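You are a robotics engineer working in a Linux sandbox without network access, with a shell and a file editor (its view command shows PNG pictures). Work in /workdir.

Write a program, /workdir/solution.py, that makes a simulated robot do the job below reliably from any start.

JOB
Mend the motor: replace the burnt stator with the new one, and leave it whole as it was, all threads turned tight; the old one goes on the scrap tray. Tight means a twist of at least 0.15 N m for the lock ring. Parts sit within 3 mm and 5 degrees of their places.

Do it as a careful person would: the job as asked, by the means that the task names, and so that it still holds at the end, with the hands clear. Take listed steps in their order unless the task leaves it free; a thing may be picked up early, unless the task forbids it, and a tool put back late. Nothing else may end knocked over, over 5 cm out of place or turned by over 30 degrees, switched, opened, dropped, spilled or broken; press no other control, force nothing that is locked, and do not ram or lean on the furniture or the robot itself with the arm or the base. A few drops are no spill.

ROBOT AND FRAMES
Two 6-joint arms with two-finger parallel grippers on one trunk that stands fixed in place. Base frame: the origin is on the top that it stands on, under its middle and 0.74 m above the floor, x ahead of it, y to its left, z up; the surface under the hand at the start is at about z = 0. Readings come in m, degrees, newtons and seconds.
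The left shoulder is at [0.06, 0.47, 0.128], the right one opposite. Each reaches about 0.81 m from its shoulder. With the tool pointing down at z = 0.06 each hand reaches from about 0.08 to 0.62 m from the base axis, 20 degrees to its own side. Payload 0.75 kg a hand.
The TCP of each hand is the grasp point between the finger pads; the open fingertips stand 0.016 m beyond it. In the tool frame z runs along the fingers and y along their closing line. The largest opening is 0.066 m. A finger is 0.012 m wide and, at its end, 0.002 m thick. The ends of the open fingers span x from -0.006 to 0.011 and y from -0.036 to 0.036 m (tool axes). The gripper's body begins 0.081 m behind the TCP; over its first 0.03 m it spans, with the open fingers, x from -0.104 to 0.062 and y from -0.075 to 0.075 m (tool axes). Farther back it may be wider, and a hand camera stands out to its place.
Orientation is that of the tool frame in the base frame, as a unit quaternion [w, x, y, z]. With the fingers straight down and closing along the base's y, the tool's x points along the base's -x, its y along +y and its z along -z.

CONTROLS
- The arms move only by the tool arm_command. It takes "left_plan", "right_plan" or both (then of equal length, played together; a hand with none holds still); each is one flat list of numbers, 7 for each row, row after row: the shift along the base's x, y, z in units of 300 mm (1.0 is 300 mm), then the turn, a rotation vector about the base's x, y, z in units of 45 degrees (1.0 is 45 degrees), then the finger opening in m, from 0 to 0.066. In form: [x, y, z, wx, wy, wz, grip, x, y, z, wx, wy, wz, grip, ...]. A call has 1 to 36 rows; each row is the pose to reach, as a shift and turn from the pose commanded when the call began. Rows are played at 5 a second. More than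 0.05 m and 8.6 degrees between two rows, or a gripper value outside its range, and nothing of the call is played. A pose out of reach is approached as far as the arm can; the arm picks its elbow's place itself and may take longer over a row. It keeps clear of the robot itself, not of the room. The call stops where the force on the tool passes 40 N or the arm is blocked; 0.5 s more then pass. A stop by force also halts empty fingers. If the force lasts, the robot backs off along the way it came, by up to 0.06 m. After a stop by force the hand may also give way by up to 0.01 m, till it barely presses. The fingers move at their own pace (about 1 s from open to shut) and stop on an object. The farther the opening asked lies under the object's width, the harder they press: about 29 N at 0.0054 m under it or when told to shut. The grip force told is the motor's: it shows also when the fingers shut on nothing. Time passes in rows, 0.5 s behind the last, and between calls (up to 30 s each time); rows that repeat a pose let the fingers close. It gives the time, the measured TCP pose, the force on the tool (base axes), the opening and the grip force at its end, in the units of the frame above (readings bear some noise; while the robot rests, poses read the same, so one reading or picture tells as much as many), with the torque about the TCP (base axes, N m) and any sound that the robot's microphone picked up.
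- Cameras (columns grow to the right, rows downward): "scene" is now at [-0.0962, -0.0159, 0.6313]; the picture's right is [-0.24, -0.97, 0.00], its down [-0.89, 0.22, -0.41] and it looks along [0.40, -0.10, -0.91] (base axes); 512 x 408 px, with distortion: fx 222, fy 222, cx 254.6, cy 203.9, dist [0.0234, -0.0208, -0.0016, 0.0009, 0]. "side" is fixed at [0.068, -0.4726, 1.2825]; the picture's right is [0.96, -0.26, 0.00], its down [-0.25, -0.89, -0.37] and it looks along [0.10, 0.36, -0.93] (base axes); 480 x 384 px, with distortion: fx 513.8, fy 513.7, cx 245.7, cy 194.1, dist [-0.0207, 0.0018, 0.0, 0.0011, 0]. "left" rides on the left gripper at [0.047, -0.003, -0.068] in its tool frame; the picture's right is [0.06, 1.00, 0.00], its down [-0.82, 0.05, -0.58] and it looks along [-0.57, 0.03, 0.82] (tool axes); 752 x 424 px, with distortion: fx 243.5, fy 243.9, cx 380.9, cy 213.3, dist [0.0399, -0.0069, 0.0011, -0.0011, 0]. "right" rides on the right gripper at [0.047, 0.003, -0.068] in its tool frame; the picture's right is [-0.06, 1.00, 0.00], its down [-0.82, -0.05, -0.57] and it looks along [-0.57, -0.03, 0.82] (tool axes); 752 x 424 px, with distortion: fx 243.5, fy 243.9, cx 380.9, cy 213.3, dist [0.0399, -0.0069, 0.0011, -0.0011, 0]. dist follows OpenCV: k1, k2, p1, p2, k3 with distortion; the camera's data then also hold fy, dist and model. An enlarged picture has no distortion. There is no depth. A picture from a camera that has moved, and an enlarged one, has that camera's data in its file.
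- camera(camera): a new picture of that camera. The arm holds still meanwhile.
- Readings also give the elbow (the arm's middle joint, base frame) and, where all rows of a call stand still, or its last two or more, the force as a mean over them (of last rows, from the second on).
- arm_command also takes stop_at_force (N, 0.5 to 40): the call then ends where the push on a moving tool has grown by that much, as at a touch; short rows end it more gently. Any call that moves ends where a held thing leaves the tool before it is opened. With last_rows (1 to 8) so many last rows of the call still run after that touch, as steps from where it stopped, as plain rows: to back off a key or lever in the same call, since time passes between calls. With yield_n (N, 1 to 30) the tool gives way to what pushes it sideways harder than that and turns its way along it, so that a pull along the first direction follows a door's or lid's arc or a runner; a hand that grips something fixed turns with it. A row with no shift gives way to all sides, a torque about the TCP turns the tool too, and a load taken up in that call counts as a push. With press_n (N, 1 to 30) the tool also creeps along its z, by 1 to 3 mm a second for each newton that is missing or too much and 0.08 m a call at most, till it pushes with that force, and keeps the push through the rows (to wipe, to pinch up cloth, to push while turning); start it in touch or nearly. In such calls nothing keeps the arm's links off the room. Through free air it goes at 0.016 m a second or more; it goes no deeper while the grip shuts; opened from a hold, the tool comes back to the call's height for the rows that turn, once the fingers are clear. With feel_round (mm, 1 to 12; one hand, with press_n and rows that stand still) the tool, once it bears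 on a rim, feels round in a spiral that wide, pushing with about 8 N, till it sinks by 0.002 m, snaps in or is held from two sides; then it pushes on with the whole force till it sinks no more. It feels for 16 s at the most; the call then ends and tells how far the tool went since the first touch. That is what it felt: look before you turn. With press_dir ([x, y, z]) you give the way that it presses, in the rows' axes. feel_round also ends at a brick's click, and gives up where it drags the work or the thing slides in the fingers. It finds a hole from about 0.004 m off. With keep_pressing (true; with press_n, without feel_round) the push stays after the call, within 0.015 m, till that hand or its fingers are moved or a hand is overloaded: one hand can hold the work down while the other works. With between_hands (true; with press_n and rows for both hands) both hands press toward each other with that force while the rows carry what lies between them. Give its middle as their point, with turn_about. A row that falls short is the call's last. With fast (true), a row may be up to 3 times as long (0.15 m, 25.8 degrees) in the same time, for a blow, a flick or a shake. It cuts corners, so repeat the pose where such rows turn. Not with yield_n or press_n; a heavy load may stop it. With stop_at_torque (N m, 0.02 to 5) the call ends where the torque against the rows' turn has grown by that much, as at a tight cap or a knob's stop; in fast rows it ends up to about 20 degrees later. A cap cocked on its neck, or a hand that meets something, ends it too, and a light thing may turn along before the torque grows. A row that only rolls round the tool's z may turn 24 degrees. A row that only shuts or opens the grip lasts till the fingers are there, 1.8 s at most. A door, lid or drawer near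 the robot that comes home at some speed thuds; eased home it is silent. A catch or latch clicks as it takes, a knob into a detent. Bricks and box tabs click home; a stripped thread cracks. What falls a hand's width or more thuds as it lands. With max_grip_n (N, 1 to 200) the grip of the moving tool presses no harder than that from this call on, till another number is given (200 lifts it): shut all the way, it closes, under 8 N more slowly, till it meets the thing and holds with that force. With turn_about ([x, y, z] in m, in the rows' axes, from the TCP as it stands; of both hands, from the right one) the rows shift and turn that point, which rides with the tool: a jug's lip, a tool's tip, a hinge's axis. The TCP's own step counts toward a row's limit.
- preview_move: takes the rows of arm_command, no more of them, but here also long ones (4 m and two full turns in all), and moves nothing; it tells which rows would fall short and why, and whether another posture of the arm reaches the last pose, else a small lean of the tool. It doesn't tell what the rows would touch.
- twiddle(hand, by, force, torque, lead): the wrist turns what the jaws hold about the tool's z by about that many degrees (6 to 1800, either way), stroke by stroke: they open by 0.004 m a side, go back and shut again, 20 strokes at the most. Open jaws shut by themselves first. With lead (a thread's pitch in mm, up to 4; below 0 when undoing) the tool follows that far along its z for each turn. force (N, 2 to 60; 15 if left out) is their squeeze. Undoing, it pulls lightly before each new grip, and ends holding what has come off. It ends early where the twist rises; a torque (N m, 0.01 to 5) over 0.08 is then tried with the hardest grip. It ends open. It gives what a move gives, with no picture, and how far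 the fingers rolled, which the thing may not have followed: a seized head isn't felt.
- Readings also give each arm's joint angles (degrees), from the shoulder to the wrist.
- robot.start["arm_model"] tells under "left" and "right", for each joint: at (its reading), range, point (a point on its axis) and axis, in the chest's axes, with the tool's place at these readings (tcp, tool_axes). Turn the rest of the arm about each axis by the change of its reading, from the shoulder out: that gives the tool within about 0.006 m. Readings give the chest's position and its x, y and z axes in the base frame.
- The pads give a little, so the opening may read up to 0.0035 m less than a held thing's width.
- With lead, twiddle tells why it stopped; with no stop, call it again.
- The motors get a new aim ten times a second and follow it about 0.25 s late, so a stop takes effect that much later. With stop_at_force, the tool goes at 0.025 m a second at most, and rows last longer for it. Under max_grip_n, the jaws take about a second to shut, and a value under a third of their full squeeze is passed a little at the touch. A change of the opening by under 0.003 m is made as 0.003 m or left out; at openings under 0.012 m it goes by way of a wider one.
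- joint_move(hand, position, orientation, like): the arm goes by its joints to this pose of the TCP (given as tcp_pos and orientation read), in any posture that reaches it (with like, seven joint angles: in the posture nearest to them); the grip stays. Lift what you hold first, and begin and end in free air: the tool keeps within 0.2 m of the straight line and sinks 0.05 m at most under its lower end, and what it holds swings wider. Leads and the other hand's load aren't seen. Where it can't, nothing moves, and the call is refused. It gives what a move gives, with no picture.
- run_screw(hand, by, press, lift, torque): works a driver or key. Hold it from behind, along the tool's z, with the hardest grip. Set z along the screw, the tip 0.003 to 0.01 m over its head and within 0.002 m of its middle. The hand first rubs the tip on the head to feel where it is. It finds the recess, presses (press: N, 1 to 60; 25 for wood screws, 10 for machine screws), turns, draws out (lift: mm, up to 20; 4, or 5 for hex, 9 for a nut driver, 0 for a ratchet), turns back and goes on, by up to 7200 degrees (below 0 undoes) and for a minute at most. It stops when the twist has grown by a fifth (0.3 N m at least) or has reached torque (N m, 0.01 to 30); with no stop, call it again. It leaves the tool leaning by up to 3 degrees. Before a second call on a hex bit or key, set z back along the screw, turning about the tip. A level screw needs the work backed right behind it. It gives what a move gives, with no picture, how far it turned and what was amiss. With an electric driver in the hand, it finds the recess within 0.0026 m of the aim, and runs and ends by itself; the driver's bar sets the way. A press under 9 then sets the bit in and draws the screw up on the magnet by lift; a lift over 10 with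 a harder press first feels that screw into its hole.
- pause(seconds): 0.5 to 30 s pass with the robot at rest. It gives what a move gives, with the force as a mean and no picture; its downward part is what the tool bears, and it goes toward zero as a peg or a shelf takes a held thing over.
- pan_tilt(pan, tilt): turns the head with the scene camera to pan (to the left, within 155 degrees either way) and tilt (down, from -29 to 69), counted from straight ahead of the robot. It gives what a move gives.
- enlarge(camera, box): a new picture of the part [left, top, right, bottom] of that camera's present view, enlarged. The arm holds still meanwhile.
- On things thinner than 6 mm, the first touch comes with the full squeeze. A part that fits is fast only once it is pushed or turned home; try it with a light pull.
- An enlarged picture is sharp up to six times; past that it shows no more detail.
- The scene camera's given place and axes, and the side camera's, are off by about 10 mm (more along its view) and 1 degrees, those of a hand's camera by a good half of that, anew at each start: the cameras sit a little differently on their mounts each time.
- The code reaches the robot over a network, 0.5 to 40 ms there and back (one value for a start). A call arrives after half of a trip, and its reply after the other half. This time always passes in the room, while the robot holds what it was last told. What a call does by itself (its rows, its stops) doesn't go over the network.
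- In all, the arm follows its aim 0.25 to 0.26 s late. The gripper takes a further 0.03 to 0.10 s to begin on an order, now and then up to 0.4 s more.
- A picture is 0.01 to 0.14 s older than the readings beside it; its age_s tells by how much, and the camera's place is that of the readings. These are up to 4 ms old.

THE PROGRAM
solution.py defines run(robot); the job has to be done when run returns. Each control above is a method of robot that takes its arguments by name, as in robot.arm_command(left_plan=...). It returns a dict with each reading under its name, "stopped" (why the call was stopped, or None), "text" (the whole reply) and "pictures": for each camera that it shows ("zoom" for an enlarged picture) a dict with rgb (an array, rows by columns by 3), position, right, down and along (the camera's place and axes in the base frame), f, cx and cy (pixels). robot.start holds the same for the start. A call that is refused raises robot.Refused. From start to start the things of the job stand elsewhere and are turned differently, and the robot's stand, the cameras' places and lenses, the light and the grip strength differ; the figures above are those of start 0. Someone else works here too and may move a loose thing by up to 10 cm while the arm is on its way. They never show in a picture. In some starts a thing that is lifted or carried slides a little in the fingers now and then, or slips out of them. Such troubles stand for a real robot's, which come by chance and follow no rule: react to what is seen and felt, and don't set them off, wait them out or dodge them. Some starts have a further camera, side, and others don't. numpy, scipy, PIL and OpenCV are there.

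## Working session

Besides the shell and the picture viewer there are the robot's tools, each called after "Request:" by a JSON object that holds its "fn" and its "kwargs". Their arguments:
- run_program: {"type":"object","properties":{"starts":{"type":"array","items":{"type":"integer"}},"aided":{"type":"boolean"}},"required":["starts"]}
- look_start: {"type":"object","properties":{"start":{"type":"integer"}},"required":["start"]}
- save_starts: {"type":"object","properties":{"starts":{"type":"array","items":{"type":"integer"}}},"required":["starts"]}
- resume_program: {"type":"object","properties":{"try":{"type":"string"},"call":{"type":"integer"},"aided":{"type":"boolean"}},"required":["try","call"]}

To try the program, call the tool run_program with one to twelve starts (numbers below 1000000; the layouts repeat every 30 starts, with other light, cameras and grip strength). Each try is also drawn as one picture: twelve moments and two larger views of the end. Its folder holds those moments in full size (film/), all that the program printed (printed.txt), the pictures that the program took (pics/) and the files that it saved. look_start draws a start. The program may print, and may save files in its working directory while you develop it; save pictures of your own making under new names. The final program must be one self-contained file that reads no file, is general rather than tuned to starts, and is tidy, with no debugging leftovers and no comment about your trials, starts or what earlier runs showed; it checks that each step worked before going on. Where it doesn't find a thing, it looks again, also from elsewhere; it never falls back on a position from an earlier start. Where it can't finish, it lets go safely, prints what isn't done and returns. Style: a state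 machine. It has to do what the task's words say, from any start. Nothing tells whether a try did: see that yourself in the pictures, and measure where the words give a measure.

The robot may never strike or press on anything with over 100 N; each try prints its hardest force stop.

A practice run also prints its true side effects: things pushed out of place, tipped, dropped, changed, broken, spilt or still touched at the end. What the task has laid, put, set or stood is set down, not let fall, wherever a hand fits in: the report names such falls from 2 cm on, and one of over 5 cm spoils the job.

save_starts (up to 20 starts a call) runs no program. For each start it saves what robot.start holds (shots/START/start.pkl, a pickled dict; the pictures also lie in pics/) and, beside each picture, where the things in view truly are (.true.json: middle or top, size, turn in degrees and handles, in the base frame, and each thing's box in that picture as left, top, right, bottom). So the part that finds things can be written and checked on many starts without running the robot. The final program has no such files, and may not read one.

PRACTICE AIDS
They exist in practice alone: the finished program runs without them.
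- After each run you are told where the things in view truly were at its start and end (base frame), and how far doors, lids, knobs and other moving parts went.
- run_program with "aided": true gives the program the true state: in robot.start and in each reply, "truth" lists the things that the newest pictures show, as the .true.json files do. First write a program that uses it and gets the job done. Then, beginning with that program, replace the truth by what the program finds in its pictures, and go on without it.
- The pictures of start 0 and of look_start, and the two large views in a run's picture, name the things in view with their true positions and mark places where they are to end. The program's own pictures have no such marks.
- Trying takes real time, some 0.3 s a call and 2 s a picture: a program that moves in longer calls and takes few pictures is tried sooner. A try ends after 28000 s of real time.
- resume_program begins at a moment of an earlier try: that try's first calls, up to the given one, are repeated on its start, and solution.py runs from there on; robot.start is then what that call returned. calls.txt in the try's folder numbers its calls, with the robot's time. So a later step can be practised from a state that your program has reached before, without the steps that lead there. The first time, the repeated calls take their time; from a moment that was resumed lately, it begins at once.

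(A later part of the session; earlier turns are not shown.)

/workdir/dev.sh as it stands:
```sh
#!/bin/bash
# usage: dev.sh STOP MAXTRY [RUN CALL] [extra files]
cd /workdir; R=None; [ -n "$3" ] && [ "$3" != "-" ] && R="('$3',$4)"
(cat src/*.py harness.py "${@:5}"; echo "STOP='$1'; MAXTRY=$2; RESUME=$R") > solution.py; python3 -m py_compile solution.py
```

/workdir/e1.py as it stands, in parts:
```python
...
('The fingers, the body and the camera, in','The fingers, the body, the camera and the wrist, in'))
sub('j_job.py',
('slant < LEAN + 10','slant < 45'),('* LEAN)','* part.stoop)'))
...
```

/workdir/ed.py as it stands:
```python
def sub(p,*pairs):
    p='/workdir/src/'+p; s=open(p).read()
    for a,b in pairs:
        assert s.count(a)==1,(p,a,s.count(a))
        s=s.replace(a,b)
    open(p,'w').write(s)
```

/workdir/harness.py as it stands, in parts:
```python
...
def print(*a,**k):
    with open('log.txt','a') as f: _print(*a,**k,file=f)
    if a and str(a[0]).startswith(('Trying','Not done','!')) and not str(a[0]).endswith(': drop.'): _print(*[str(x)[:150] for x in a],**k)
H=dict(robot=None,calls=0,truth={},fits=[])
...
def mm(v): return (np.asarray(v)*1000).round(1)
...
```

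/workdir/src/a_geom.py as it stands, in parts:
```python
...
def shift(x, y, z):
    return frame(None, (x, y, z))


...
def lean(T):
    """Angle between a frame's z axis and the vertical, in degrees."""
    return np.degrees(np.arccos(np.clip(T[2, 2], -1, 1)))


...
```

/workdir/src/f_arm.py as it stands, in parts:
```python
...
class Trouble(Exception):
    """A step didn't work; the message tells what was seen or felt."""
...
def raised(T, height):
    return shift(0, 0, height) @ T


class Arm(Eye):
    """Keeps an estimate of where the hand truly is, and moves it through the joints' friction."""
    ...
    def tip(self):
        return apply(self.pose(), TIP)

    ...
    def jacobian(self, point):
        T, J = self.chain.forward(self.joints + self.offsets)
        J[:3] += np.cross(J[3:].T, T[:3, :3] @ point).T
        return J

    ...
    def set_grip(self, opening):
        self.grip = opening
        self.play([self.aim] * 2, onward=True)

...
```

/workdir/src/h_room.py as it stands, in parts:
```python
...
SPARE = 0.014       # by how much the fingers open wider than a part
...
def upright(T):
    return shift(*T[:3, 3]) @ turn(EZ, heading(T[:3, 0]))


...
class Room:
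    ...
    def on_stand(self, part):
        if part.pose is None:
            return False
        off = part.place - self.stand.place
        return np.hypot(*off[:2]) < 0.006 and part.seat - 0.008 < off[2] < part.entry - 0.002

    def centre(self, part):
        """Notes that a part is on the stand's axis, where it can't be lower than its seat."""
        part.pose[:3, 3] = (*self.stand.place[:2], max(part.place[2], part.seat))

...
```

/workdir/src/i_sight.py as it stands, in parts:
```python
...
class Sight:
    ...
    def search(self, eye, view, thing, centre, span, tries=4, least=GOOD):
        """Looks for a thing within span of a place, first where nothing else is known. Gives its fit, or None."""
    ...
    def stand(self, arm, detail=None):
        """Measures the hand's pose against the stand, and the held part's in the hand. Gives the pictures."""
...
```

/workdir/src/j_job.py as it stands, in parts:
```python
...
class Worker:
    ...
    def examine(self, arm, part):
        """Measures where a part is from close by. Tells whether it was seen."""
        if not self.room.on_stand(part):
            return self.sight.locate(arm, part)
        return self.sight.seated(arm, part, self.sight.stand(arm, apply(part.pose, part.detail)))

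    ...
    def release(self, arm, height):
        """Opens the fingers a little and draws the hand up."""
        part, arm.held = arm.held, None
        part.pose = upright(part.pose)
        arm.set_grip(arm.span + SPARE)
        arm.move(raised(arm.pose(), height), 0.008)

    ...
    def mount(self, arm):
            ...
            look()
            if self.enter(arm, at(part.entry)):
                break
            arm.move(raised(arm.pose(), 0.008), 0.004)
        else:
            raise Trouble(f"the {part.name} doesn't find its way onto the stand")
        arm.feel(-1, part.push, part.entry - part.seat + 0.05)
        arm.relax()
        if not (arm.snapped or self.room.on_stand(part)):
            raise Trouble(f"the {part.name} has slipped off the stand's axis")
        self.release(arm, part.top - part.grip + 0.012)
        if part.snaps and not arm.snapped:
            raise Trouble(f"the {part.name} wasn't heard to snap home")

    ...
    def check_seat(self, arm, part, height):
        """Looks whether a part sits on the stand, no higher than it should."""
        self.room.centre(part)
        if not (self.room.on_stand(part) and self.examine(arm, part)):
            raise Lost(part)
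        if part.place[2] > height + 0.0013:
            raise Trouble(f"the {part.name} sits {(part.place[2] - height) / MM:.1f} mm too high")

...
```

Request:
{"fn": "run_program", "kwargs": {"starts": [71,90,91,93,95,96,97,100,102,105,107,109], "aided": true}}

```text
start 71: the program ran to its end; ended at 761 s after 618 calls; force stops 0; side effects: none; picture: runs/055_start71/film.png
truly, at the start (base frame, m): thrust stand middle [0.285, -0.005, 0.043], turned -140.0 degrees; new stator middle [0.352, 0.252, 0.012], turned -65.0 degrees; lock ring middle [0.285, -0.005, 0.08], turned -140.0 degrees; propeller rotor middle [0.285, -0.005, 0.087], turned -140.0 degrees; wire guard middle [0.285, -0.005, 0.085], turned -140.0 degrees; burnt stator middle [0.285, -0.005, 0.069], turned -140.0 degrees; scrap tray top [0.278, -0.267, 0.004], turned -51.0 degrees; spares tray middle [0.352, 0.252, 0.007], turned -65.0 degrees; scrap tray middle [0.278, -0.267, 0.014], turned -51.0 degrees; motor leaflet middle [0.554, -0.074, 0.133], turned -89.0 degrees
truly, at the end (base frame, m): thrust stand middle [0.285, -0.005, 0.043], turned -140.0 degrees; new stator middle [0.285, -0.005, 0.069], turned -22.0 degrees; lock ring middle [0.285, -0.005, 0.08], turned 21.0 degrees; propeller rotor middle [0.285, -0.005, 0.087], turned -146.0 degrees; wire guard middle [0.285, -0.005, 0.085], turned -140.0 degrees; burnt stator middle [0.282, -0.267, 0.012], turned -156.0 degrees; scrap tray top [0.278, -0.267, 0.004], turned -51.0 degrees; spares tray middle [0.352, 0.252, 0.007], turned -65.0 degrees; scrap tray middle [0.278, -0.267, 0.014], turned -51.0 degrees
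!== END call 618 t=761.0 real 1669s cpu 63s

start 90: the program ran to its end; ended at 815 s after 667 calls; force stops 0; side effects: none; picture: runs/055_start90/film.png
truly, at the start (base frame, m): thrust stand middle [0.205, 0.009, 0.043], turned -43.0 degrees; new stator middle [0.314, 0.251, 0.012], turned -85.0 degrees; lock ring middle [0.205, 0.009, 0.08], turned -43.0 degrees; propeller rotor middle [0.205, 0.009, 0.087], turned -43.0 degrees; wire guard middle [0.205, 0.009, 0.085], turned -43.0 degrees; scrap tray top [0.316, -0.287, 0.004], turned -76.0 degrees; motor leaflet middle [0.544, 0.072, 0.133], turned -84.0 degrees; spares tray middle [0.314, 0.251, 0.007], turned -85.0 degrees; scrap tray middle [0.316, -0.287, 0.014], turned -76.0 degrees
truly, at the end (base frame, m): thrust stand middle [0.205, 0.009, 0.043], turned -43.0 degrees; new stator middle [0.205, 0.009, 0.069], turned -72.0 degrees; lock ring middle [0.205, 0.009, 0.08], turned 138.0 degrees; propeller rotor middle [0.205, 0.009, 0.087], turned -43.0 degrees; wire guard middle [0.205, 0.009, 0.085], turned -43.0 degrees; burnt stator middle [0.32, -0.286, 0.012], turned -119.0 degrees; scrap tray top [0.316, -0.287, 0.004], turned -76.0 degrees; scrap tray middle [0.316, -0.287, 0.014], turned -76.0 degrees; spares tray middle [0.314, 0.251, 0.007], turned -85.0 degrees
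Trying to push the rotor on: the left arm was stopped: stopped in row 16 (left hand): the held thing left the tool; the commanded pose is now the meas
!== END call 667 t=814.9 real 1650s cpu 53s

start 91: the program ran to its end; ended at 830 s after 673 calls; force stops 0; side effects: none; picture: runs/055_start91/film.png
truly, at the start (base frame, m): thrust stand middle [0.255, -0.013, 0.043], turned -128.0 degrees; new stator middle [0.308, 0.231, 0.012], turned -76.0 degrees; lock ring middle [0.255, -0.013, 0.08], turned -128.0 degrees; propeller rotor middle [0.255, -0.013, 0.087], turned -128.0 degrees; wire guard middle [0.255, -0.013, 0.085], turned -128.0 degrees; burnt stator middle [0.255, -0.013, 0.069], turned -128.0 degrees; scrap tray top [0.297, -0.264, 0.004], turned -81.0 degrees; scrap tray middle [0.297, -0.264, 0.014], turned -81.0 degrees; spares tray middle [0.308, 0.231, 0.007], turned -76.0 degrees; motor leaflet middle [0.544, 0.068, 0.133], turned -86.0 degrees
truly, at the end (base frame, m): thrust stand middle [0.255, -0.014, 0.043], turned -128.0 degrees; new stator middle [0.255, -0.014, 0.069], turned -129.0 degrees; lock ring middle [0.255, -0.014, 0.08], turned 16.0 degrees; propeller rotor middle [0.255, -0.014, 0.087], turned -130.0 degrees; wire guard middle [0.255, -0.014, 0.085], turned -128.0 degrees; burnt stator middle [0.296, -0.263, 0.012], turned -150.0 degrees; scrap tray top [0.297, -0.264, 0.004], turned -81.0 degrees; scrap tray middle [0.297, -0.264, 0.014], turned -81.0 degrees; spares tray middle [0.309, 0.231, 0.007], turned -76.0 degrees
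!== END call 673 t=830.3 real 1791s cpu 54s

start 93: the program ran to its end; ended at 860 s after 678 calls; force stops 0; side effects: none; picture: runs/055_start93/film.png
truly, at the start (base frame, m): thrust stand middle [0.198, 0.005, 0.043], turned -94.0 degrees; new stator middle [0.184, 0.227, 0.012], turned -78.0 degrees; lock ring middle [0.198, 0.005, 0.08], turned -94.0 degrees; propeller rotor middle [0.198, 0.005, 0.087], turned -94.0 degrees; wire guard middle [0.198, 0.005, 0.085], turned -94.0 degrees; burnt stator middle [0.198, 0.005, 0.069], turned -94.0 degrees; scrap tray top [0.219, -0.198, 0.004], turned -89.0 degrees; motor leaflet middle [0.458, 0.126, 0.133], turned -89.0 degrees; spares tray middle [0.184, 0.227, 0.007], turned -78.0 degrees; scrap tray middle [0.219, -0.198, 0.014], turned -89.0 degrees
truly, at the end (base frame, m): thrust stand middle [0.197, 0.006, 0.043], turned -94.0 degrees; new stator middle [0.197, 0.006, 0.069], turned -94.0 degrees; lock ring middle [0.197, 0.006, 0.08], turned 54.0 degrees; propeller rotor middle [0.197, 0.006, 0.087], turned -95.0 degrees; wire guard middle [0.197, 0.006, 0.085], turned -94.0 degrees; burnt stator middle [0.22, -0.198, 0.012], turned -150.0 degrees; scrap tray top [0.219, -0.198, 0.004], turned -89.0 degrees; motor leaflet middle [0.458, 0.126, 0.133], turned -89.0 degrees; spares tray middle [0.184, 0.227, 0.007], turned -78.0 degrees; scrap tray middle [0.219, -0.198, 0.014], turned -89.0 degrees
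!== END call 678 t=859.6 real 1855s cpu 61s

start 95: the program ran to its end; ended at 766 s after 603 calls; force stops 0; side effects: none; picture: runs/055_start95/film.png
truly, at the start (base frame, m): thrust stand middle [0.194, -0.05, 0.043], turned -103.0 degrees; new stator middle [0.226, 0.239, 0.012], turned -58.0 degrees; lock ring middle [0.194, -0.05, 0.08], turned -103.0 degrees; propeller rotor middle [0.194, -0.05, 0.087], turned -103.0 degrees; wire guard middle [0.194, -0.05, 0.085], turned -103.0 degrees; scrap tray top [0.217, -0.336, 0.004], turned -71.0 degrees; motor leaflet middle [0.465, -0.041, 0.133], turned -82.0 degrees; scrap tray middle [0.217, -0.336, 0.014], turned -71.0 degrees; spares tray middle [0.226, 0.239, 0.007], turned -58.0 degrees
truly, at the end (base frame, m): thrust stand middle [0.194, -0.05, 0.043], turned -103.0 degrees; new stator middle [0.194, -0.05, 0.069], turned -73.0 degrees; lock ring middle [0.194, -0.05, 0.08], turned -36.0 degrees; propeller rotor middle [0.194, -0.05, 0.087], turned -103.0 degrees; wire guard middle [0.194, -0.05, 0.085], turned -104.0 degrees; burnt stator middle [0.218, -0.337, 0.012], turned -62.0 degrees; scrap tray top [0.217, -0.336, 0.004], turned -71.0 degrees; scrap tray middle [0.217, -0.336, 0.014], turned -71.0 degrees; spares tray middle [0.226, 0.239, 0.007], turned -58.0 degrees
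!== END call 603 t=766.3 real 1569s cpu 61s

start 96: the program ran to its end; ended at 792 s after 637 calls; force stops 0; side effects: none; picture: runs/055_start96/film.png
truly, at the start (base frame, m): thrust stand middle [0.204, -0.094, 0.043], turned -100.0 degrees; new stator middle [0.347, 0.223, 0.012], turned -73.0 degrees; propeller rotor middle [0.204, -0.094, 0.087], turned -100.0 degrees; wire guard middle [0.204, -0.094, 0.085], turned -100.0 degrees; scrap tray top [0.262, -0.297, 0.004], turned -84.0 degrees; motor leaflet middle [0.476, -0.152, 0.133], turned -92.0 degrees; scrap tray middle [0.262, -0.297, 0.014], turned -84.0 degrees; spares tray middle [0.347, 0.223, 0.007], turned -73.0 degrees
truly, at the end (base frame, m): thrust stand middle [0.204, -0.094, 0.043], turned -100.0 degrees; new stator middle [0.204, -0.094, 0.069], turned -134.0 degrees; lock ring middle [0.204, -0.094, 0.08], turned -125.0 degrees; propeller rotor middle [0.204, -0.094, 0.087], turned -99.0 degrees; wire guard middle [0.204, -0.094, 0.085], turned -100.0 degrees; burnt stator middle [0.267, -0.297, 0.012], turned -75.0 degrees; scrap tray top [0.262, -0.297, 0.004], turned -84.0 degrees; scrap tray middle [0.262, -0.297, 0.014], turned -84.0 degrees; spares tray middle [0.347, 0.223, 0.007], turned -73.0 degrees; motor leaflet middle [0.476, -0.152, 0.133], turned -92.0 degrees
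Trying to put the lock ring on: the lock ring isn't seen where it was expected.
!== END call 637 t=791.9 real 1661s cpu 66s

start 97: the program ran to its end; ended at 732 s after 589 calls; force stops 0; side effects: none; picture: runs/055_start97/film.png
truly, at the start (base frame, m): thrust stand middle [0.192, 0.038, 0.043], turned -82.0 degrees; new stator middle [0.284, 0.249, 0.012], turned -75.0 degrees; propeller rotor middle [0.192, 0.038, 0.087], turned -82.0 degrees; wire guard middle [0.192, 0.038, 0.085], turned -82.0 degrees; scrap tray top [0.317, -0.202, 0.004], turned -107.0 degrees; spares tray middle [0.284, 0.249, 0.007], turned -75.0 degrees; scrap tray middle [0.317, -0.202, 0.014], turned -107.0 degrees; motor leaflet middle [0.53, 0.089, 0.133], turned -87.0 degrees
truly, at the end (base frame, m): thrust stand middle [0.192, 0.039, 0.043], turned -82.0 degrees; new stator middle [0.192, 0.039, 0.069], turned -21.0 degrees; lock ring middle [0.192, 0.039, 0.08], turned -116.0 degrees; propeller rotor middle [0.192, 0.039, 0.087], turned -82.0 degrees; wire guard middle [0.192, 0.039, 0.085], turned -82.0 degrees; burnt stator middle [0.315, -0.204, 0.012], turned -150.0 degrees; scrap tray top [0.317, -0.202, 0.004], turned -107.0 degrees; spares tray middle [0.284, 0.249, 0.007], turned -75.0 degrees; scrap tray middle [0.317, -0.202, 0.014], turned -107.0 degrees
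!== END call 589 t=731.9 real 1600s cpu 52s

start 100: the program ran to its end; ended at 884 s after 751 calls; force stops 1, the hardest at 45 N; side effects: none; picture: runs/055_start100/film.png
truly, at the start (base frame, m): thrust stand middle [0.26, 0.037, 0.043], turned -93.0 degrees; new stator middle [0.275, 0.28, 0.012], turned -125.0 degrees; lock ring middle [0.26, 0.037, 0.08], turned -93.0 degrees; propeller rotor middle [0.26, 0.037, 0.087], turned -93.0 degrees; wire guard middle [0.26, 0.037, 0.085], turned -93.0 degrees; burnt stator middle [0.26, 0.037, 0.069], turned -93.0 degrees; scrap tray top [0.287, -0.206, 0.004], turned -98.0 degrees; motor leaflet middle [0.516, -0.086, 0.133], turned -93.0 degrees; spares tray middle [0.275, 0.28, 0.007], turned -125.0 degrees; scrap tray middle [0.287, -0.206, 0.014], turned -98.0 degrees
truly, at the end (base frame, m): thrust stand middle [0.26, 0.037, 0.043], turned -93.0 degrees; new stator middle [0.26, 0.036, 0.069], turned -123.0 degrees; lock ring middle [0.26, 0.037, 0.08], turned 72.0 degrees; propeller rotor middle [0.26, 0.037, 0.087], turned -92.0 degrees; wire guard middle [0.26, 0.037, 0.085], turned -93.0 degrees; burnt stator middle [0.288, -0.203, 0.012], turned -106.0 degrees; scrap tray top [0.287, -0.206, 0.004], turned -98.0 degrees; spares tray middle [0.275, 0.28, 0.007], turned -125.0 degrees; scrap tray middle [0.287, -0.206, 0.014], turned -98.0 degrees
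Trying to push the guard on: the wire guard has slipped off the stand's axis.
Trying to push the guard on: the left arm was stopped: stopped in row 1 (left hand): the force on the tool passed its limit at 45 N (the readings are 
!== END call 751 t=883.6 real 1889s cpu 76s

start 102: the program ran to its end; ended at 725 s after 600 calls; force stops 0; side effects: none; picture: runs/055_start102/film.png
truly, at the start (base frame, m): thrust stand middle [0.196, 0.067, 0.043], turned -110.0 degrees; new stator middle [0.247, 0.282, 0.012], turned -76.0 degrees; propeller rotor middle [0.196, 0.067, 0.087], turned -110.0 degrees; wire guard middle [0.196, 0.067, 0.085], turned -110.0 degrees; scrap tray top [0.212, -0.177, 0.004], turned -86.0 degrees; motor leaflet middle [0.466, 0.085, 0.133], turned -91.0 degrees; spares tray middle [0.247, 0.282, 0.007], turned -76.0 degrees; scrap tray middle [0.212, -0.177, 0.014], turned -86.0 degrees
truly, at the end (base frame, m): thrust stand middle [0.196, 0.067, 0.043], turned -110.0 degrees; new stator middle [0.196, 0.066, 0.069], turned -48.0 degrees; lock ring middle [0.196, 0.067, 0.08], turned 35.0 degrees; propeller rotor middle [0.196, 0.067, 0.087], turned -109.0 degrees; wire guard middle [0.196, 0.067, 0.085], turned -20.0 degrees; burnt stator middle [0.21, -0.177, 0.012], turned -136.0 degrees; scrap tray top [0.212, -0.177, 0.004], turned -86.0 degrees; spares tray middle [0.247, 0.282, 0.007], turned -76.0 degrees; scrap tray middle [0.212, -0.177, 0.014], turned -86.0 degrees; motor leaflet middle [0.466, 0.085, 0.133], turned -91.0 degrees
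!== END call 600 t=724.8 real 1591s cpu 51s

start 105: the program ran to its end; ended at 734 s after 597 calls; force stops 0; side effects: none; picture: runs/055_start105/film.png
truly, at the start (base frame, m): thrust stand middle [0.25, -0.041, 0.043], turned -58.0 degrees; new stator middle [0.305, 0.226, 0.012], turned -104.0 degrees; lock ring middle [0.25, -0.041, 0.08], turned -58.0 degrees; propeller rotor middle [0.25, -0.041, 0.087], turned -58.0 degrees; wire guard middle [0.25, -0.041, 0.085], turned -58.0 degrees; burnt stator middle [0.25, -0.041, 0.069], turned -58.0 degrees; scrap tray top [0.263, -0.338, 0.004], turned -119.0 degrees; motor leaflet middle [0.549, -0.009, 0.133], turned -86.0 degrees; spares tray middle [0.305, 0.226, 0.007], turned -104.0 degrees; scrap tray middle [0.263, -0.338, 0.014], turned -119.0 degrees
truly, at the end (base frame, m): thrust stand middle [0.25, -0.041, 0.043], turned -58.0 degrees; new stator middle [0.25, -0.04, 0.069], turned -88.0 degrees; lock ring middle [0.25, -0.041, 0.08], turned -139.0 degrees; propeller rotor middle [0.25, -0.041, 0.087], turned -59.0 degrees; wire guard middle [0.25, -0.041, 0.085], turned -58.0 degrees; burnt stator middle [0.264, -0.34, 0.012], turned 0.0 degrees; scrap tray top [0.263, -0.338, 0.004], turned -119.0 degrees; scrap tray middle [0.263, -0.338, 0.014], turned -119.0 degrees; spares tray middle [0.305, 0.226, 0.007], turned -104.0 degrees
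!== END call 597 t=734.2 real 1633s cpu 54s

start 107: the program ran to its end; ended at 735 s after 591 calls; force stops 0; side effects: none; picture: runs/055_start107/film.png
truly, at the start (base frame, m): thrust stand middle [0.29, -0.036, 0.043], turned -142.0 degrees; new stator middle [0.33, 0.23, 0.012], turned -110.0 degrees; lock ring middle [0.29, -0.036, 0.08], turned -142.0 degrees; propeller rotor middle [0.29, -0.036, 0.087], turned -142.0 degrees; wire guard middle [0.29, -0.036, 0.085], turned -142.0 degrees; burnt stator middle [0.29, -0.036, 0.069], turned -142.0 degrees; scrap tray top [0.443, -0.311, 0.004], turned -106.0 degrees; spares tray middle [0.33, 0.23, 0.007], turned -110.0 degrees; motor leaflet middle [0.564, 0.057, 0.133], turned -89.0 degrees; scrap tray middle [0.443, -0.311, 0.014], turned -106.0 degrees
truly, at the end (base frame, m): thrust stand middle [0.29, -0.036, 0.043], turned -142.0 degrees; new stator middle [0.29, -0.036, 0.069], turned -141.0 degrees; lock ring middle [0.29, -0.036, 0.08], turned 153.0 degrees; propeller rotor middle [0.29, -0.036, 0.087], turned -141.0 degrees; wire guard middle [0.29, -0.036, 0.085], turned -142.0 degrees; burnt stator middle [0.442, -0.312, 0.012], turned -164.0 degrees; scrap tray top [0.443, -0.311, 0.004], turned -106.0 degrees; scrap tray middle [0.443, -0.311, 0.014], turned -106.0 degrees; spares tray middle [0.33, 0.23, 0.007], turned -110.0 degrees
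!== END call 591 t=734.7 real 1609s cpu 49s

start 109: the program ran to its end; ended at 735 s after 597 calls; force stops 0; side effects: none; picture: runs/055_start109/film.png
truly, at the start (base frame, m): thrust stand middle [0.227, -0.067, 0.043], turned -73.0 degrees; new stator middle [0.285, 0.229, 0.012], turned -95.0 degrees; lock ring middle [0.227, -0.067, 0.08], turned -73.0 degrees; propeller rotor middle [0.227, -0.067, 0.087], turned -73.0 degrees; wire guard middle [0.227, -0.067, 0.085], turned -73.0 degrees; burnt stator middle [0.227, -0.067, 0.069], turned -73.0 degrees; scrap tray top [0.292, -0.324, 0.004], turned -94.0 degrees; motor leaflet middle [0.503, -0.084, 0.133], turned -96.0 degrees; scrap tray middle [0.292, -0.324, 0.014], turned -94.0 degrees; spares tray middle [0.285, 0.229, 0.007], turned -95.0 degrees
truly, at the end (base frame, m): thrust stand middle [0.227, -0.067, 0.043], turned -73.0 degrees; new stator middle [0.226, -0.067, 0.069], turned -73.0 degrees; lock ring middle [0.227, -0.067, 0.08], turned 40.0 degrees; propeller rotor middle [0.227, -0.067, 0.087], turned -73.0 degrees; wire guard middle [0.227, -0.067, 0.085], turned -74.0 degrees; burnt stator middle [0.296, -0.323, 0.012], turned -45.0 degrees; scrap tray top [0.292, -0.324, 0.004], turned -94.0 degrees; scrap tray middle [0.292, -0.324, 0.014], turned -94.0 degrees; spares tray middle [0.285, 0.229, 0.007], turned -95.0 degrees
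!== END call 597 t=735.0 real 1607s cpu 51s
```

```bash
cd /workdir; rm -rf old/v8_pre; cp -r src old/v8; sed -n '/== GUARD_ON/,$p' runs/055_start100/log.txt | cut -c1-430 | head -70
```

```text
== GUARD_ON call 564 t=682.6 real 1441s cpu 47s
  [568] fly: miss [-0.1 -0.3 -0. ] l tip=[483.2 449.2 172.2] roll=-0 lean=[ -0.2 -20.1] F=[5.9 0.4 1.3] w=0.0658
  [570] search: left True 0.80/33 shown 0.77 wire guard [499.8 445.6  -2.7] yaw 42.3 moved [-0.4 -2.5  0.1]
  [574] locate: True 0.75/1 shown 0.70 wire guard [500.3 445.5  -2.5] yaw 42.5 moved [ 0.4 -0.1  0.2]
  [576] grip: 315 tilt 20 w 0.024 hold [ 0.2  1.4 -0.1] l tip=[500.5 444.  125.5] roll=1 lean=[ -0.3 -20.1] F=[-0.5  1.4  4.8] w=0.0231 part=[500.3 445.5  -2.5] lean 0.0 yaw 42.5
  [579] fly: miss [-6.3  0.1  0.9] l tip=[282.1  44.7 264.1] roll=19 lean=[  0.2 -20.4] F=[-3.8  7.4 -6.5] w=0.0231 part=[284.2  46.1 136.2] lean 0.6 yaw -1.7
  [580] hold: 0.38 [-2.6 -1.2  0.6] [ 0.  -1.   0.3] l tip=[282.1  44.7 264.1] roll=19 lean=[  0.2 -20.4] F=[-3.8  7.4 -6.5] w=0.0231 part=[285.1  43.4 136.6] lean 1.4 yaw -2.0
  [581] hold: 0.37 [ 0.7 -0.4  0.2] [ 0.1  0.5 -0.1] l tip=[282.1  44.7 264.1] roll=19 lean=[  0.2 -20.4] F=[-3.8  7.4 -6.5] w=0.0231 part=[284.5  43.6 136.1] lean 0.9 yaw -1.9
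  [581] stand: 0.98/56 corr [ 0.4  1.3 -0.1] [-0.2  0.  -0. ] thrust stand [276.6  46.    0. ] yaw -1.4
  [585] hold: 0.79 [ 0.1 -0.1  0.1] [ 0.   0.1 -0. ] l tip=[275.3  49.  162.4] roll=20 lean=[ -0.2 -19.8] F=[ 2.1 -1.2  0.7] w=0.0231 part=[276.   48.3  34.5] lean 0.2 yaw -1.6
  [585] stand: 0.90/6 corr [-0.3 -0.1  0. ] [-0.1 -0.2 -0. ] thrust stand [276.6  46.    0. ] yaw -1.4
  [588] hold: 0.81 [ 0.1 -0.1 -0.1] [ 0.   0.1 -0. ] l tip=[275.3  47.6 159.5] roll=20 lean=[ -0.3 -19.9] F=[ 1.3 -0.3  0.4] w=0.0231 part=[276.1  46.6  31.6] lean 0.3 yaw -1.2
  [588] stand: 0.91/6 corr [ 0. -0. -0.] [ 0.1  0.1 -0.1] thrust stand [276.6  46.    0. ] yaw -1.4
  [605] enter: True (0.9,-0.1,5.6)1 (0.5,0.0,3.5)1 (-2.7,-0.9,1.1)1 (-0.4,-0.8,0.4)0 (0.0,1.1,-1.4)0 (-0.1,1.1,-1.5)0 (-0.2,1.1,-1.6)-2 (-0.2,1.0,-1.7)-2 (-0.5,-2.4,-1.5)0 (0.9,1.5,-1.8)-0 (0.7,1.5,-2.0)-3 (-0.9,-1.8,-1.7)-1 (-0.0,-0.1,-2.1)-2 (-0.1,-1.1,-2.9)1 (-0.4,-0.3,-3.2)-0 (-0.2,-0.6,-3.4)0 (-0.1,-0.4,-4.5)1
  [627] feel: True 18.8:0 17.1:0 15.2:1 13.6:1 13.3:6 13.3:6 13.0:10 12.9:11 12.9:10 12.9:13 12.8:15 13.0:18 12.9:19 12.3:20 12.0:21 11.6:22 11.0:23 10.9:25 10.9:28 10.9:30 10.9:32 10.9:35
Trying to push the guard on: the wire guard has slipped off the stand's axis.
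== RECOVER call 628 t=750.7 real 1571s cpu 54s
== GUARD_ON call 630 t=753.5 real 1577s cpu 54s
  [632] hold: 0.39 [ 9.6  0.1 -6.8] [0.  4.2 0.2] l tip=[277.8  43.6 166.1] roll=21 lean=[ -0.3 -23.2] F=[ 1.2 -0.3 -5.1] w=0.0231 part=[275.8  45.5  41. ] lean 0.5 yaw -1.4
  [634] fly: miss [-0.9  0.9 -0.2] l tip=[278.7  44.  262.4] roll=21 lean=[ -0.3 -23.8] F=[ 0.   0.5 -3.6] w=0.0231 part=[277.6  45.1 137.2] lean 0.1 yaw -1.4
  [636] hold: 0.78 [-0.5  0.1  0.2] [-0.1 -0.2 -0.2] l tip=[278.7  44.  262.4] roll=21 lean=[ -0.3 -23.8] F=[ 0.   0.5 -3.6] w=0.0231 part=[278.3  45.1 136.8] lean 0.2 yaw -1.4
  [636] stand: 1.00/6 corr [-0.6 -0.1 -0.1] [-0. -0.  0.] thrust stand [276.6  46.    0. ] yaw -1.4
  [639] hold: 0.35 [ 0.5  0.  -0.1] [0.  0.2 0.2] l tip=[275.   46.8 163.3] roll=20 lean=[ -0.7 -23.9] F=[-0.2 -1.1  0.5] w=0.0231 part=[273.6  47.4  37.6] lean 0.2 yaw -2.0
  [640] hold: 0.36 [-0.2  0.  -0. ] [-0.  -0.1 -0. ] l tip=[275.   46.8 163.3] roll=20 lean=[ -0.7 -23.9] F=[-0.2 -1.1  0.5] w=0.0231 part=[273.7  47.3  37.7] lean 0.2 yaw -2.0
  [640] stand: 0.94/56 corr [ 0.7  0.2 -0.4] [ 0.1 -0.  -0. ] thrust stand [276.6  46.    0. ] yaw -1.4
  [644] hold: 0.35 [-0.2  0.  -0. ] [-0.  -0.1 -0. ] l tip=[277.6  45.2 156.1] roll=21 lean=[ -0.7 -23.8] F=[-0.8  0.2 -0.3] w=0.0231 part=[276.1  45.9  30.6] lean 0.3 yaw -1.3
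  [644] stand: 0.96/31 corr [0.1 0.  0.3] [-0.   0.1 -0. ] thrust stand [276.6  46.    0. ] yaw -1.4
  [652] enter: True (-0.9,-0.0,5.2)1 (-1.0,-0.3,3.1)1 (1.2,1.1,-0.1)1 (-1.5,-0.2,-1.4)-0 (-0.3,0.5,-1.3)-1 (-0.3,-0.3,-2.1)1 (-0.2,0.3,-3.9)2 (0.3,-0.1,-4.2)2
      [672] stopped in row 1 (left hand): the force on the tool passed its limit at 45 N (the readings are from after the stop); the commanded pose is now the measured one None
Trying to push the guard on: the left arm was stopped: stopped in row 1 (left hand): the force on the tool passed its limit at 45 N (the readings are from after the stop); the commanded pose is now the measured one.
== RECOVER call 672 t=792.6 real 1678s cpu 62s
== GUARD_ON call 674 t=795.4 real 1687s cpu 62s
  [676] hold: 0.39 [ 6.7 -0.6 -3.2] [ 0.1  3.1 -0.5] l tip=[278.8  44.5 159.6] roll=20 lean=[ -0.8 -25.6] F=[ 0.4 -1.3 -4.7] w=0.0231 part=[274.4  47.   34.1] lean 1.5 yaw -1.4
  [679] fly: miss [-1.   2.8 -9.5] l tip=[441.  427.5 165.2] roll=-0 lean=[ -0.7 -27.5] F=[-3.2 -0.8 -2.4] w=0.0231 part=[440.  426.3  39.5] lean 0.8 yaw 38.1
  [681] hold: 0.25 [-0.1 -0.1  0. ] [ 0.1 -0.   0. ] l tip=[441.  427.5 165.2] roll=-0 lean=[ -0.7 -27.5] F=[-3.2 -0.8 -2.4] w=0.0231 part=[440.1 426.2  39.5] lean 0.9 yaw 38.1
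  [693] feel: True 14.0:0 13.5:1 10.8:1 9.4:1 6.3:1 4.3:2 2.3:0 0.4:0 -0.7:3 -1.7:3 -2.4:5
  [696] release: l tip=[443.3 432.  123.6] roll=-1 lean=[ -0.4 -28.1] F=[ 1.1  0.  -4.8] w=0.0231 part=[444.  431.4  -2. ] lean 1.2 yaw 38.6
  [698] locate: True 0.76/1 shown 0.63 wire guard [441.2 431.7  -2.8] yaw 38.6 moved [-2.7  0.3 -0.7]
  [702] fly: miss [0.3 1.1 0. ] l tip=[424.  432.5 172.2] roll=-1 lean=[ -0.1 -19.8] F=[-1.3  1.  -0.1] w=0.066
  [704] search: left True 0.80/33 shown 0.80 wire guard [441.8 432.   -3. ] yaw 38.8 moved [ 0.6  0.3 -0.2]
  [708] locate: True 0.74/1 shown 0.69 wire guard [442.1 432.1  -2.9] yaw 38.9 moved [0.3 0.1 0.1]
  [711] grip: 315 tilt 20 w 0.024 hold [-1.8 -0.4 -1.1] l tip=[440.8 432.7 123.4] roll=-1 lean=[ -0.  -19.5] F=[-1.1 -1.   0.6] w=0.0231 part=[442.1 432.1  -2.9] lean 0.0 yaw 38.9
  [714] fly: miss [-4.4  2.4  0.8] l tip=[280.4  44.8 262.5] roll=18 lean=[  0.5 -19.7] F=[-4.3  7.7 -6.5] w=0.0231 part=[282.2  43.9 136.2] lean 0.6 yaw -1.9
  [715] hold: 0.41 [ 0.9 -0.1 -0.5] [0.4 0.2 0.3] l tip=[280.4  44.8 262.5] roll=18 lean=[  0.5 -19.7] F=[-4.3  7.7 -6.5] w=0.0231 part=[281.4  44.5 136.4] lean 0.3 yaw -2.3
  [716] hold: 0.77 [-0.2 -0.   0. ] [-0.  -0.1  0. ] l tip=[280.4  44.8 262.5] roll=18 lean=[  0.5 -19.7] F=[-4.3  7.7 -6.5] w=0.0231 part=[281.5  44.4 136.4] lean 0.3 yaw -2.3
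  [716] stand: 0.66/31 corr [0.3 2.  0. ] [-0.2 -0.1  0.2] thrust stand [276.6  46.    0. ] yaw -1.4
  [720] hold: 0.35 [-2.5  0.3  0.7] [-0.1 -1.1  0.2] l tip=[274.8  50.6 159. ] roll=20 lean=[  0.3 -19.9] F=[ 1.3 -1.   1. ] w=0.0231 part=[277.6  48.6  32.9] lean 1.0 yaw -1.3
  [720] stand: 0.91/31 corr [-0.7 -1.7 -0. ] [ 0.2 -0.1 -0.1] thrust stand [276.6  46.    0. ] yaw -1.4
  [725] hold: 0.80 [-0.  -0.  -0.1] [ 0.  0. -0.] l tip=[275.2  48.6 158. ] roll=20 lean=[  0.1 -19.2] F=[-1.9  3.  -2.6] w=0.0231 part=[276.5  47.3  31.9] lean 0.4 yaw -1.4
  [725] stand: 0.92/6 corr [ 0.1 -0.1 -0.1] [-0.   0.  -0.1] thrust stand [276.6  46.    0. ] yaw -1.4
  [732] enter: True (-0.6,1.6,6.0)1 (-0.2,0.9,5.1)0 (0.0,-0.6,1.6)1 (0.2,0.1,-0.4)1 (0.8,-0.1,-2.2)-0 (0.1,0.1,-2.9)2 (0.2,-0.1,-4.5)1
      [744] heard: snap 'snap'
  [744] feel: True 18.2:1 16.1:2 13.6:1 13.4:2 12.8:8 12.7:7 12.7:10 12.4:11 12.4:12 12.3:13 12.3:15 11.4:17
  [747] release: l tip=[275.6  46.9 137.5] roll=20 lean=[ -0.7 -21. ] F=[  1.6   1.1 -11.4] w=0.0231 part=[278.3  41.4  11.4] lean 2.3 yaw -1.4
  [749] stand: 0.90/2 corr [0.1 0.2 0.1] [-0.1  0.   0. ] thrust stand [276.6  46.    0. ] yaw -1.4
  [749] locate: True 0.85/1 shown 0.67 wire guard [276.6  46.   12. ] yaw -1.4 moved [0. 0. 0.]
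== WITHDRAW call 749 t=877.0 real 1877s cpu 75s
  [751] fly: miss [  0.8   2.4 -11.6] l tip=[369.3 467.9 261.6] roll=0 lean=[-0.9 -0.5] F=[ 4.8 -0.5  2.8] w=0.0381
!== END call 751 t=883.6 real 1889s cpu 76s
  believed thrust stand [276.6  46.    0. ] yaw -1.4
  believed scrap tray [ 303.2 -195.4    0. ] yaw -6.7
  believed spares tray [287.4 291.6   0. ] yaw 0.0
  believed leaflet [450. -60.   0.] yaw -3.0
  believed wire guard [276.6  46.   12. ] yaw -1.4
  believed rotor [276.6  46.   60.1] yaw -91.3
  believed lock ring [276.6  46.   77.2] yaw 148.1
  believed burnt stator [ 305.2 -193.8    6. ] yaw -15.1
  believed new stator [276.6  46.   62.7] yaw -1.1
```

```bash
cd /workdir; cat > t_x.py <<'EOF'
import re,glob,numpy as np,collections
d=collections.defaultdict(list)
for f in sorted(glob.glob('runs/0[345][0-9]_start*/log.txt')):
    st=None; tilt=None; snap=False
    for l in open(f):
        if l.startswith('== '): st=l.split()[1]
        m=re.search(r'grip: .* tilt (-?\d+) ',l)
        if m: tilt=int(m[1])
        if 'enter:' in l: snap=False; ent=True
        if 'heard: snap' in l: snap=True
        if 'feel:' in l and st in('GUARD_ON','ROTOR_ON'):
            v=[x.split(':') for x in l.split()[3:]]
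            if v and float(v[-1][0])>(3 if st=='GUARD_ON' else 45) and max(int(x[1]) for x in v)>10: d[st,tilt].append(f"{max(int(x[1]) for x in v)}"+('' if snap else '!'))
for k,v in sorted(d.items(),key=str): print(k,' '.join(v))
EOF
python3 t_x.py
```

```text
('GUARD_ON', 0) 17 17 18 18
('GUARD_ON', 10) 16 16
('GUARD_ON', 15) 18 17 17 16
('GUARD_ON', 20) 35! 16 17 18 18 17 27 17! 19 16 35! 17 18 17 17 17 18 18
('GUARD_ON', None) 16 14 19 19 16 17 18 17 16 16 17 18 17 23 17 16 37! 18 16 18 16 19 16 19 17 17 17 17 18 18 19 19 17 17 17 17 18 18 16 19 17 16 17 18
('ROTOR_ON', -8) 23 24 23 21 25 23
('ROTOR_ON', 0) 21 21 24 20 22 25 24 23 22 21 22 21 22 26 23
('ROTOR_ON', 8) 20 22 24 21 23 23
('ROTOR_ON', None) 24 21 25 22 22 24 24 20 22 20 23 22 24 24 20 23 22 20 21 23 24 20 26 21 21 24 24 22 22 22 23 23 21 21 21 22 21 23 21 36! 22 22 22 22
```

```bash
cd /workdir; cat > t_e.py <<'EOF'
from ed import sub
sub('j_job.py',
('''        if not (arm.snapped or self.room.on_stand(part)):
            raise Trouble(f"the {part.name} has slipped off the stand's axis")
        self.release(arm, part.top - part.grip + 0.012)
''','''        if not arm.snapped and np.hypot(*(arm.tip() - stand.place)[:2]) > 0.008:
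            raise Trouble(f"the {part.name} has slipped off the stand's axis")
        self.release(arm, part.top - part.grip + 0.012)
        self.room.centre(part)
'''),
('''        self.room.centre(part)
        if not (self.room.on_stand(part) and self.examine(arm, part)):
''','''        if not (self.room.on_stand(part) and self.examine(arm, part)):
'''),
('''        part.pose = upright(part.pose)
        arm.set_grip(arm.span + SPARE)''','''        part.pose = raised(upright(part.pose @ shift(0, 0, part.grip)), -part.grip)
        arm.set_grip(arm.span + SPARE)'''))
EOF
python3 t_e.py; grep -n "def leave" -A6 src/j_job.py; ./dev.sh END 5 055_start100 564
```

```text
226:    def leave(self, arm, pose, hold):
227-        part = arm.held
228-        self.travel(arm, raised(pose, MARGIN) @ inv(hold))
229-        self.lower(arm)
230-        part.pose = pose
231-
232-    def put_on_tray(self, arm):
```

Request:
{"fn": "resume_program", "kwargs": {"try": "055_start100", "call": 564, "aided": true}}

```text
start 100: the program ran to its end; ended at 814 s after 126 calls; force stops 0; side effects: none; picture: runs/056_start100/film.png
truly, at the start (base frame, m): thrust stand middle [0.26, 0.037, 0.043], turned -93.0 degrees; new stator middle [0.275, 0.28, 0.012], turned -125.0 degrees; lock ring middle [0.26, 0.037, 0.08], turned -93.0 degrees; propeller rotor middle [0.26, 0.037, 0.087], turned -93.0 degrees; wire guard middle [0.26, 0.037, 0.085], turned -93.0 degrees; burnt stator middle [0.26, 0.037, 0.069], turned -93.0 degrees; scrap tray top [0.287, -0.206, 0.004], turned -98.0 degrees; motor leaflet middle [0.516, -0.086, 0.133], turned -93.0 degrees; spares tray middle [0.275, 0.28, 0.007], turned -125.0 degrees; scrap tray middle [0.287, -0.206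, 0.014], turned -98.0 degrees
truly, at the end (base frame, m): thrust stand middle [0.26, 0.037, 0.043], turned -93.0 degrees; new stator middle [0.26, 0.036, 0.069], turned -123.0 degrees; lock ring middle [0.26, 0.037, 0.08], turned 72.0 degrees; propeller rotor middle [0.26, 0.037, 0.087], turned -92.0 degrees; wire guard middle [0.26, 0.037, 0.085], turned -93.0 degrees; burnt stator middle [0.288, -0.203, 0.012], turned -106.0 degrees; scrap tray top [0.287, -0.206, 0.004], turned -98.0 degrees; spares tray middle [0.275, 0.28, 0.007], turned -125.0 degrees; scrap tray middle [0.287, -0.206, 0.014], turned -98.0 degrees
Trying to push the guard on: the wire guard wasn't heard to snap home.
!== END call 690 t=814.4 real 213s cpu 11s
```

```bash
cd /workdir; sed -n '/enter:/,$p' runs/056_start100/log.txt | cut -c1-300 | head -30
```

```text
  [601] enter: True (-0.6,-0.1,5.9)2 (-0.7,-0.4,3.0)1 (1.5,0.6,0.9)1 (0.5,-0.1,-1.3)0 (-2.5,0.8,-2.4)-0 (-1.0,-0.7,-2.9)1 (0.6,0.1,-2.8)0 (0.6,-0.3,-3.0)3 (-0.5,-0.8,-3.1)1 (-0.4,-0.5,-3.5)1 (0.1,-0.3,-5.3)1
  [623] feel: True 16.7:1 15.1:1 13.8:2 13.6:6 13.1:8 13.0:9 13.1:10 12.6:9 12.6:14 12.6:16 12.7:16 12.6:19 12.7:20 12.3:21 11.5:21 11.2:23 11.2:26 11.2:29 11.2:29 11.1:32 11.2:35 11.1:36
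  [626] release: l tip=[277.8  43.7 139.8] roll=21 lean=[  0.  -24.4] F=[ 0.1  1.5 -2.9] w=0.0231 part=[284.1  36.6  12.5] lean 4.2 yaw -1.4
Trying to push the guard on: the wire guard wasn't heard to snap home.
== RECOVER call 626 t=749.9 real 126s cpu 8s
== GUARD_ON call 630 t=755.0 real 133s cpu 8s
  [633] fly: miss [-0.3 -1.  -1.4] l tip=[265.1  59.4 188.6] roll=20 lean=[ -0.  -19.9] F=[ 0.6 -1.6  2.4] w=0.066
  [634] stand: 0.91/2 corr [-1.2  0.7 -0.1] [-0.3 -0.4  0.1] thrust stand [276.6  46.    0. ] yaw -1.4
  [638] stand: 0.94/2 corr [ 0.9 -0.6 -0. ] [0.2 0.3 0. ] thrust stand [276.6  46.    0. ] yaw -1.4
  [638] locate: True 0.87/1 shown 0.65 wire guard [276.6  46.   12.6] yaw -1.2 moved [0.  0.  0.4]
  [647] grip: 315 tilt 20 w 0.024 hold [-0.1  0.   0.7] l tip=[276.4  46.2 141.2] roll=20 lean=[ -0.3 -20.3] F=[ 3.2 -4.4 -0.5] w=0.0231 part=[276.6  46.   12.6] lean 0.0 yaw -1.2
  [650] fly: miss [-0.7  0.9 -2.5] l tip=[277.1  45.3 268.2] roll=19 lean=[ -0.1 -20.3] F=[-1.2  4.7 -6.4] w=0.0231 part=[277.7  45.4 139.5] lean 0.2 yaw -1.6
  [652] hold: 0.78 [-0.   0.1 -0.1] [ 0. -0. -0.] l tip=[277.1  45.3 268.2] roll=19 lean=[ -0.1 -20.3] F=[-1.2  4.7 -6.4] w=0.0231 part=[278.3  43.9 140.1] lean 1.3 yaw -2.0
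  [652] stand: 0.84/6 corr [-1.7 -0.7 -0.3] [ 0.1 -0.2  0. ] thrust stand [276.6  46.    0. ] yaw -1.4
  [656] hold: 0.77 [-0.1  0.  -0. ] [ 0.   0.  -0.1] l tip=[276.8  47.7 159.9] roll=19 lean=[  0.2 -19. ] F=[ 1.9 -3.1  0.3] w=0.0231 part=[276.6  48.9  31.8] lean 0.3 yaw -1.8
  [656] stand: 0.93/6 corr [2.1 0.4 0.6] [-0.1  0.3  0. ] thrust stand [276.6  46.    0. ] yaw -1.4
  [660] hold: 0.40 [-0.7  0.2  0.4] [-0.2 -0.3 -0.2] l tip=[278.7  44.7 159.8] roll=19 lean=[ -0.1 -19.4] F=[-0.3  2.5 -1.5] w=0.0231 part=[279.6  44.4  31.6] lean 0.8 yaw -1.3
  [661] hold: 0.81 [-0.  -0.1 -0. ] [ 0.1  0.  -0. ] l tip=[278.7  44.7 159.8] roll=19 lean=[ -0.1 -19.4] F=[-0.3  2.5 -1.5] w=0.0231 part=[279.6  44.3  31.7] lean 0.7 yaw -1.3
  [661] stand: 0.94/31 corr [-0.1  0.4 -0. ] [-0.  -0.1 -0. ] thrust stand [276.6  46.    0. ] yaw -1.4
  [672] enter: True (-1.3,-1.4,6.8)-3 (0.7,-3.3,7.5)0 (-0.0,0.3,6.6)-0 (0.2,-0.3,6.4)1 (0.3,0.3,5.5)-0 (0.3,0.3,3.5)0 (0.2,-0.4,2.3)0 (0.1,0.0,-0.0)2 (-0.3,0.5,-2.4)1 (-0.4,0.1,-3.7)1 (-0.1,-0.7,-6.1)0
      [683] heard: snap 'snap'
  [683] feel: True 15.4:0 13.5:1 13.2:5 13.2:8 13.0:10 12.9:10 13.0:12 12.9:12 12.9:14 12.9:15 12.5:17
  [686] release: l tip=[277.5  44.9 140.6] roll=19 lean=[ -0.5 -21.1] F=[ 0.8 -2.6 -2. ] w=0.0231 part=[280.3  41.2  12.5] lean 2.4 yaw -1.7
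  [688] stand: 0.93/2 corr [-0.2 -0.2 -0.3] [-0.  -0.1 -0. ] thrust stand [276.6  46.    0. ] yaw -1.4
  [688] locate: True 0.89/1 shown 0.64 wire guard [276.6  46.   12. ] yaw -1.5 moved [ 0.   0.  -0.4]
== WITHDRAW call 688 t=807.8 real 209s cpu 11s
  [690] fly: miss [ 0.6  1.3 -9.4] l tip=[369.5 469.  259.4] roll=0 lean=[-0.7 -0.4] F=[ 5.4 -0.7  3. ] w=0.0381
!== END call 690 t=814.4 real 213s cpu 11s
  believed thrust stand [276.6  46.    0. ] yaw -1.4
  believed scrap tray [ 303.2 -195.4    0. ] yaw -6.7
```

```bash
cd /workdir; cat > x_trace.py <<'EOF'
_play2=Arm.play
def play2(a,*x,**k):
    r=_play2(a,*x,**k)
    if H.get('mode')=='feel' and a.held:
        J=a.jacobian(np.zeros(3)); tau=J.T@np.r_[a.force,a.torque]
        print('   T',mm(a.tip()-H['job'].room.stand.place),'F',a.force,'M',a.torque,'lag',np.degrees(a.aim+a.slack*1-a.joints).round(2),'tau',tau.round(2),'lean',round(lean(a.held.pose),1))
    return r
Arm.play=play2
EOF
./dev.sh END 1 055_start100 564 x_trace.py
```

```text
(no output)
```

Request:
{"fn": "resume_program", "kwargs": {"try": "055_start100", "call": 564, "aided": true}}

```text
start 100: the program ran to its end; ended at 748 s after 57 calls; force stops 0; side effects: none; picture: runs/057_start100/film.png
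truly, at the start (base frame, m): thrust stand middle [0.26, 0.037, 0.043], turned -93.0 degrees; new stator middle [0.275, 0.28, 0.012], turned -125.0 degrees; lock ring middle [0.26, 0.037, 0.08], turned -93.0 degrees; propeller rotor middle [0.26, 0.037, 0.087], turned -93.0 degrees; wire guard middle [0.26, 0.037, 0.085], turned -93.0 degrees; burnt stator middle [0.26, 0.037, 0.069], turned -93.0 degrees; scrap tray top [0.287, -0.206, 0.004], turned -98.0 degrees; motor leaflet middle [0.516, -0.086, 0.133], turned -93.0 degrees; spares tray middle [0.275, 0.28, 0.007], turned -125.0 degrees; scrap tray middle [0.287, -0.206, 0.014], turned -98.0 degrees
truly, at the end (base frame, m): thrust stand middle [0.26, 0.037, 0.043], turned -93.0 degrees; new stator middle [0.26, 0.036, 0.069], turned -123.0 degrees; lock ring middle [0.26, 0.037, 0.08], turned 72.0 degrees; propeller rotor middle [0.26, 0.037, 0.087], turned -92.0 degrees; wire guard middle [0.26, 0.037, 0.085], turned -93.0 degrees; burnt stator middle [0.288, -0.203, 0.012], turned -106.0 degrees; scrap tray top [0.287, -0.206, 0.004], turned -98.0 degrees; spares tray middle [0.275, 0.28, 0.007], turned -125.0 degrees; scrap tray middle [0.287, -0.206, 0.014], turned -98.0 degrees
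!== END call 621 t=747.9 real 69s cpu 4s
```

```bash
cd /workdir; grep "   T \|heard\|Trying" runs/057_start100/log.txt | cut -c1-220
```

```text
   T [ -0.3   0.2 147.5] F [ 0.4 -0.8  2. ] M [0.1  0.01 0.04] lag [ 0.23  0.46  0.44 -0.16 -0.16  0.21] tau [-0.04 -0.82 -0.84 -0.08 -0.2   0.02] lean 0.5
   T [  0.3   0.1 145.8] F [0.7 0.1 0.8] M [ 0.11  0.1  -0.08] lag [ 0.23  0.37  0.63  0.02 -0.33 -0.33] tau [-0.24 -0.23 -0.19 -0.1   0.05 -0.08] lean 0.5
   T [  0.    0.5 143.3] F [ 0.9 -2.7  1.5] M [ 0.09  0.04 -0.03] lag [ 0.19  0.4   0.49  0.07 -0.27 -0.38] tau [ 0.22 -0.52 -1.15 -0.01 -0.54 -0.04] lean 0.5
   T [  0.3   0.3 142.6] F [ 0.9 -1.4  2.5] M [ 0.26  0.08 -0.03] lag [ 0.22  0.5   0.58  0.05 -0.32 -0.42] tau [-0.05 -0.86 -1.04 -0.15 -0.2  -0.07] lean 0.6
   T [  0.8  -0.6 142.3] F [ 0.5 -1.8  9. ] M [ 0.2   0.09 -0.14] lag [ 0.18  0.58  0.72  0.19 -0.21 -0.37] tau [ 0.31 -3.99 -3.48 -0.2  -0.74 -0.16] lean 1.0
   T [  0.8  -0.8 142.2] F [ 0.5 -1.3  9. ] M [ 0.25  0.07 -0.11] lag [ 0.16  0.68  0.94  0.21 -0.46 -0.32] tau [ 0.17 -3.97 -3.33 -0.26 -0.61 -0.15] lean 1.0
   T [  1.3  -1.4 141.8] F [ 1. -1. 10.] M [ 0.3   0.08 -0.03] lag [ 0.13  0.77  1.03  0.36 -0.38 -0.45] tau [-0.18 -4.4  -3.63 -0.38 -0.6  -0.08] lean 1.3
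   T [  1.3  -1.6 141.8] F [-1.   0.8 10.2] M [ 0.18  0.12 -0.04] lag [ 0.13  0.94  1.14  0.33 -0.44 -0.39] tau [ 0.3  -4.67 -3.18 -0.1  -0.27 -0.05] lean 1.5
   T [  1.2  -1.6 141.8] F [-0.2  1.6 11.8] M [ 0.2   0.13 -0.04] lag [ 0.08  1.05  1.37  0.41 -0.77 -0.44] tau [-0.22 -5.42 -3.63 -0.32 -0.27 -0.05] lean 1.6
   T [  1.3  -1.8 141.9] F [-1.4  2.9 14.5] M [0.27 0.03 0.03] lag [ 0.05  1.29  1.37  0.48 -0.75 -0.47] tau [-0.05 -6.73 -4.17 -0.38 -0.12 -0.03] lean 1.9
   T [  1.3  -1.8 141.8] F [-1.7  4.1 15.8] M [0.3  0.02 0.03] lag [ 0.03  1.49  1.42  0.54 -0.8  -0.42] tau [-0.18 -7.36 -4.31 -0.46  0.04 -0.04] lean 2.1
      [614] heard: snap 'snap'
   T [  1.1  -1.6 141.6] F [-2.7  4.5 17.1] M [ 0.19 -0.04 -0.01] lag [ 0.03  1.81  1.26  0.51 -0.67 -0.45] tau [ 0.2  -8.12 -4.72 -0.38 -0.07 -0.07] lean 2.3
```

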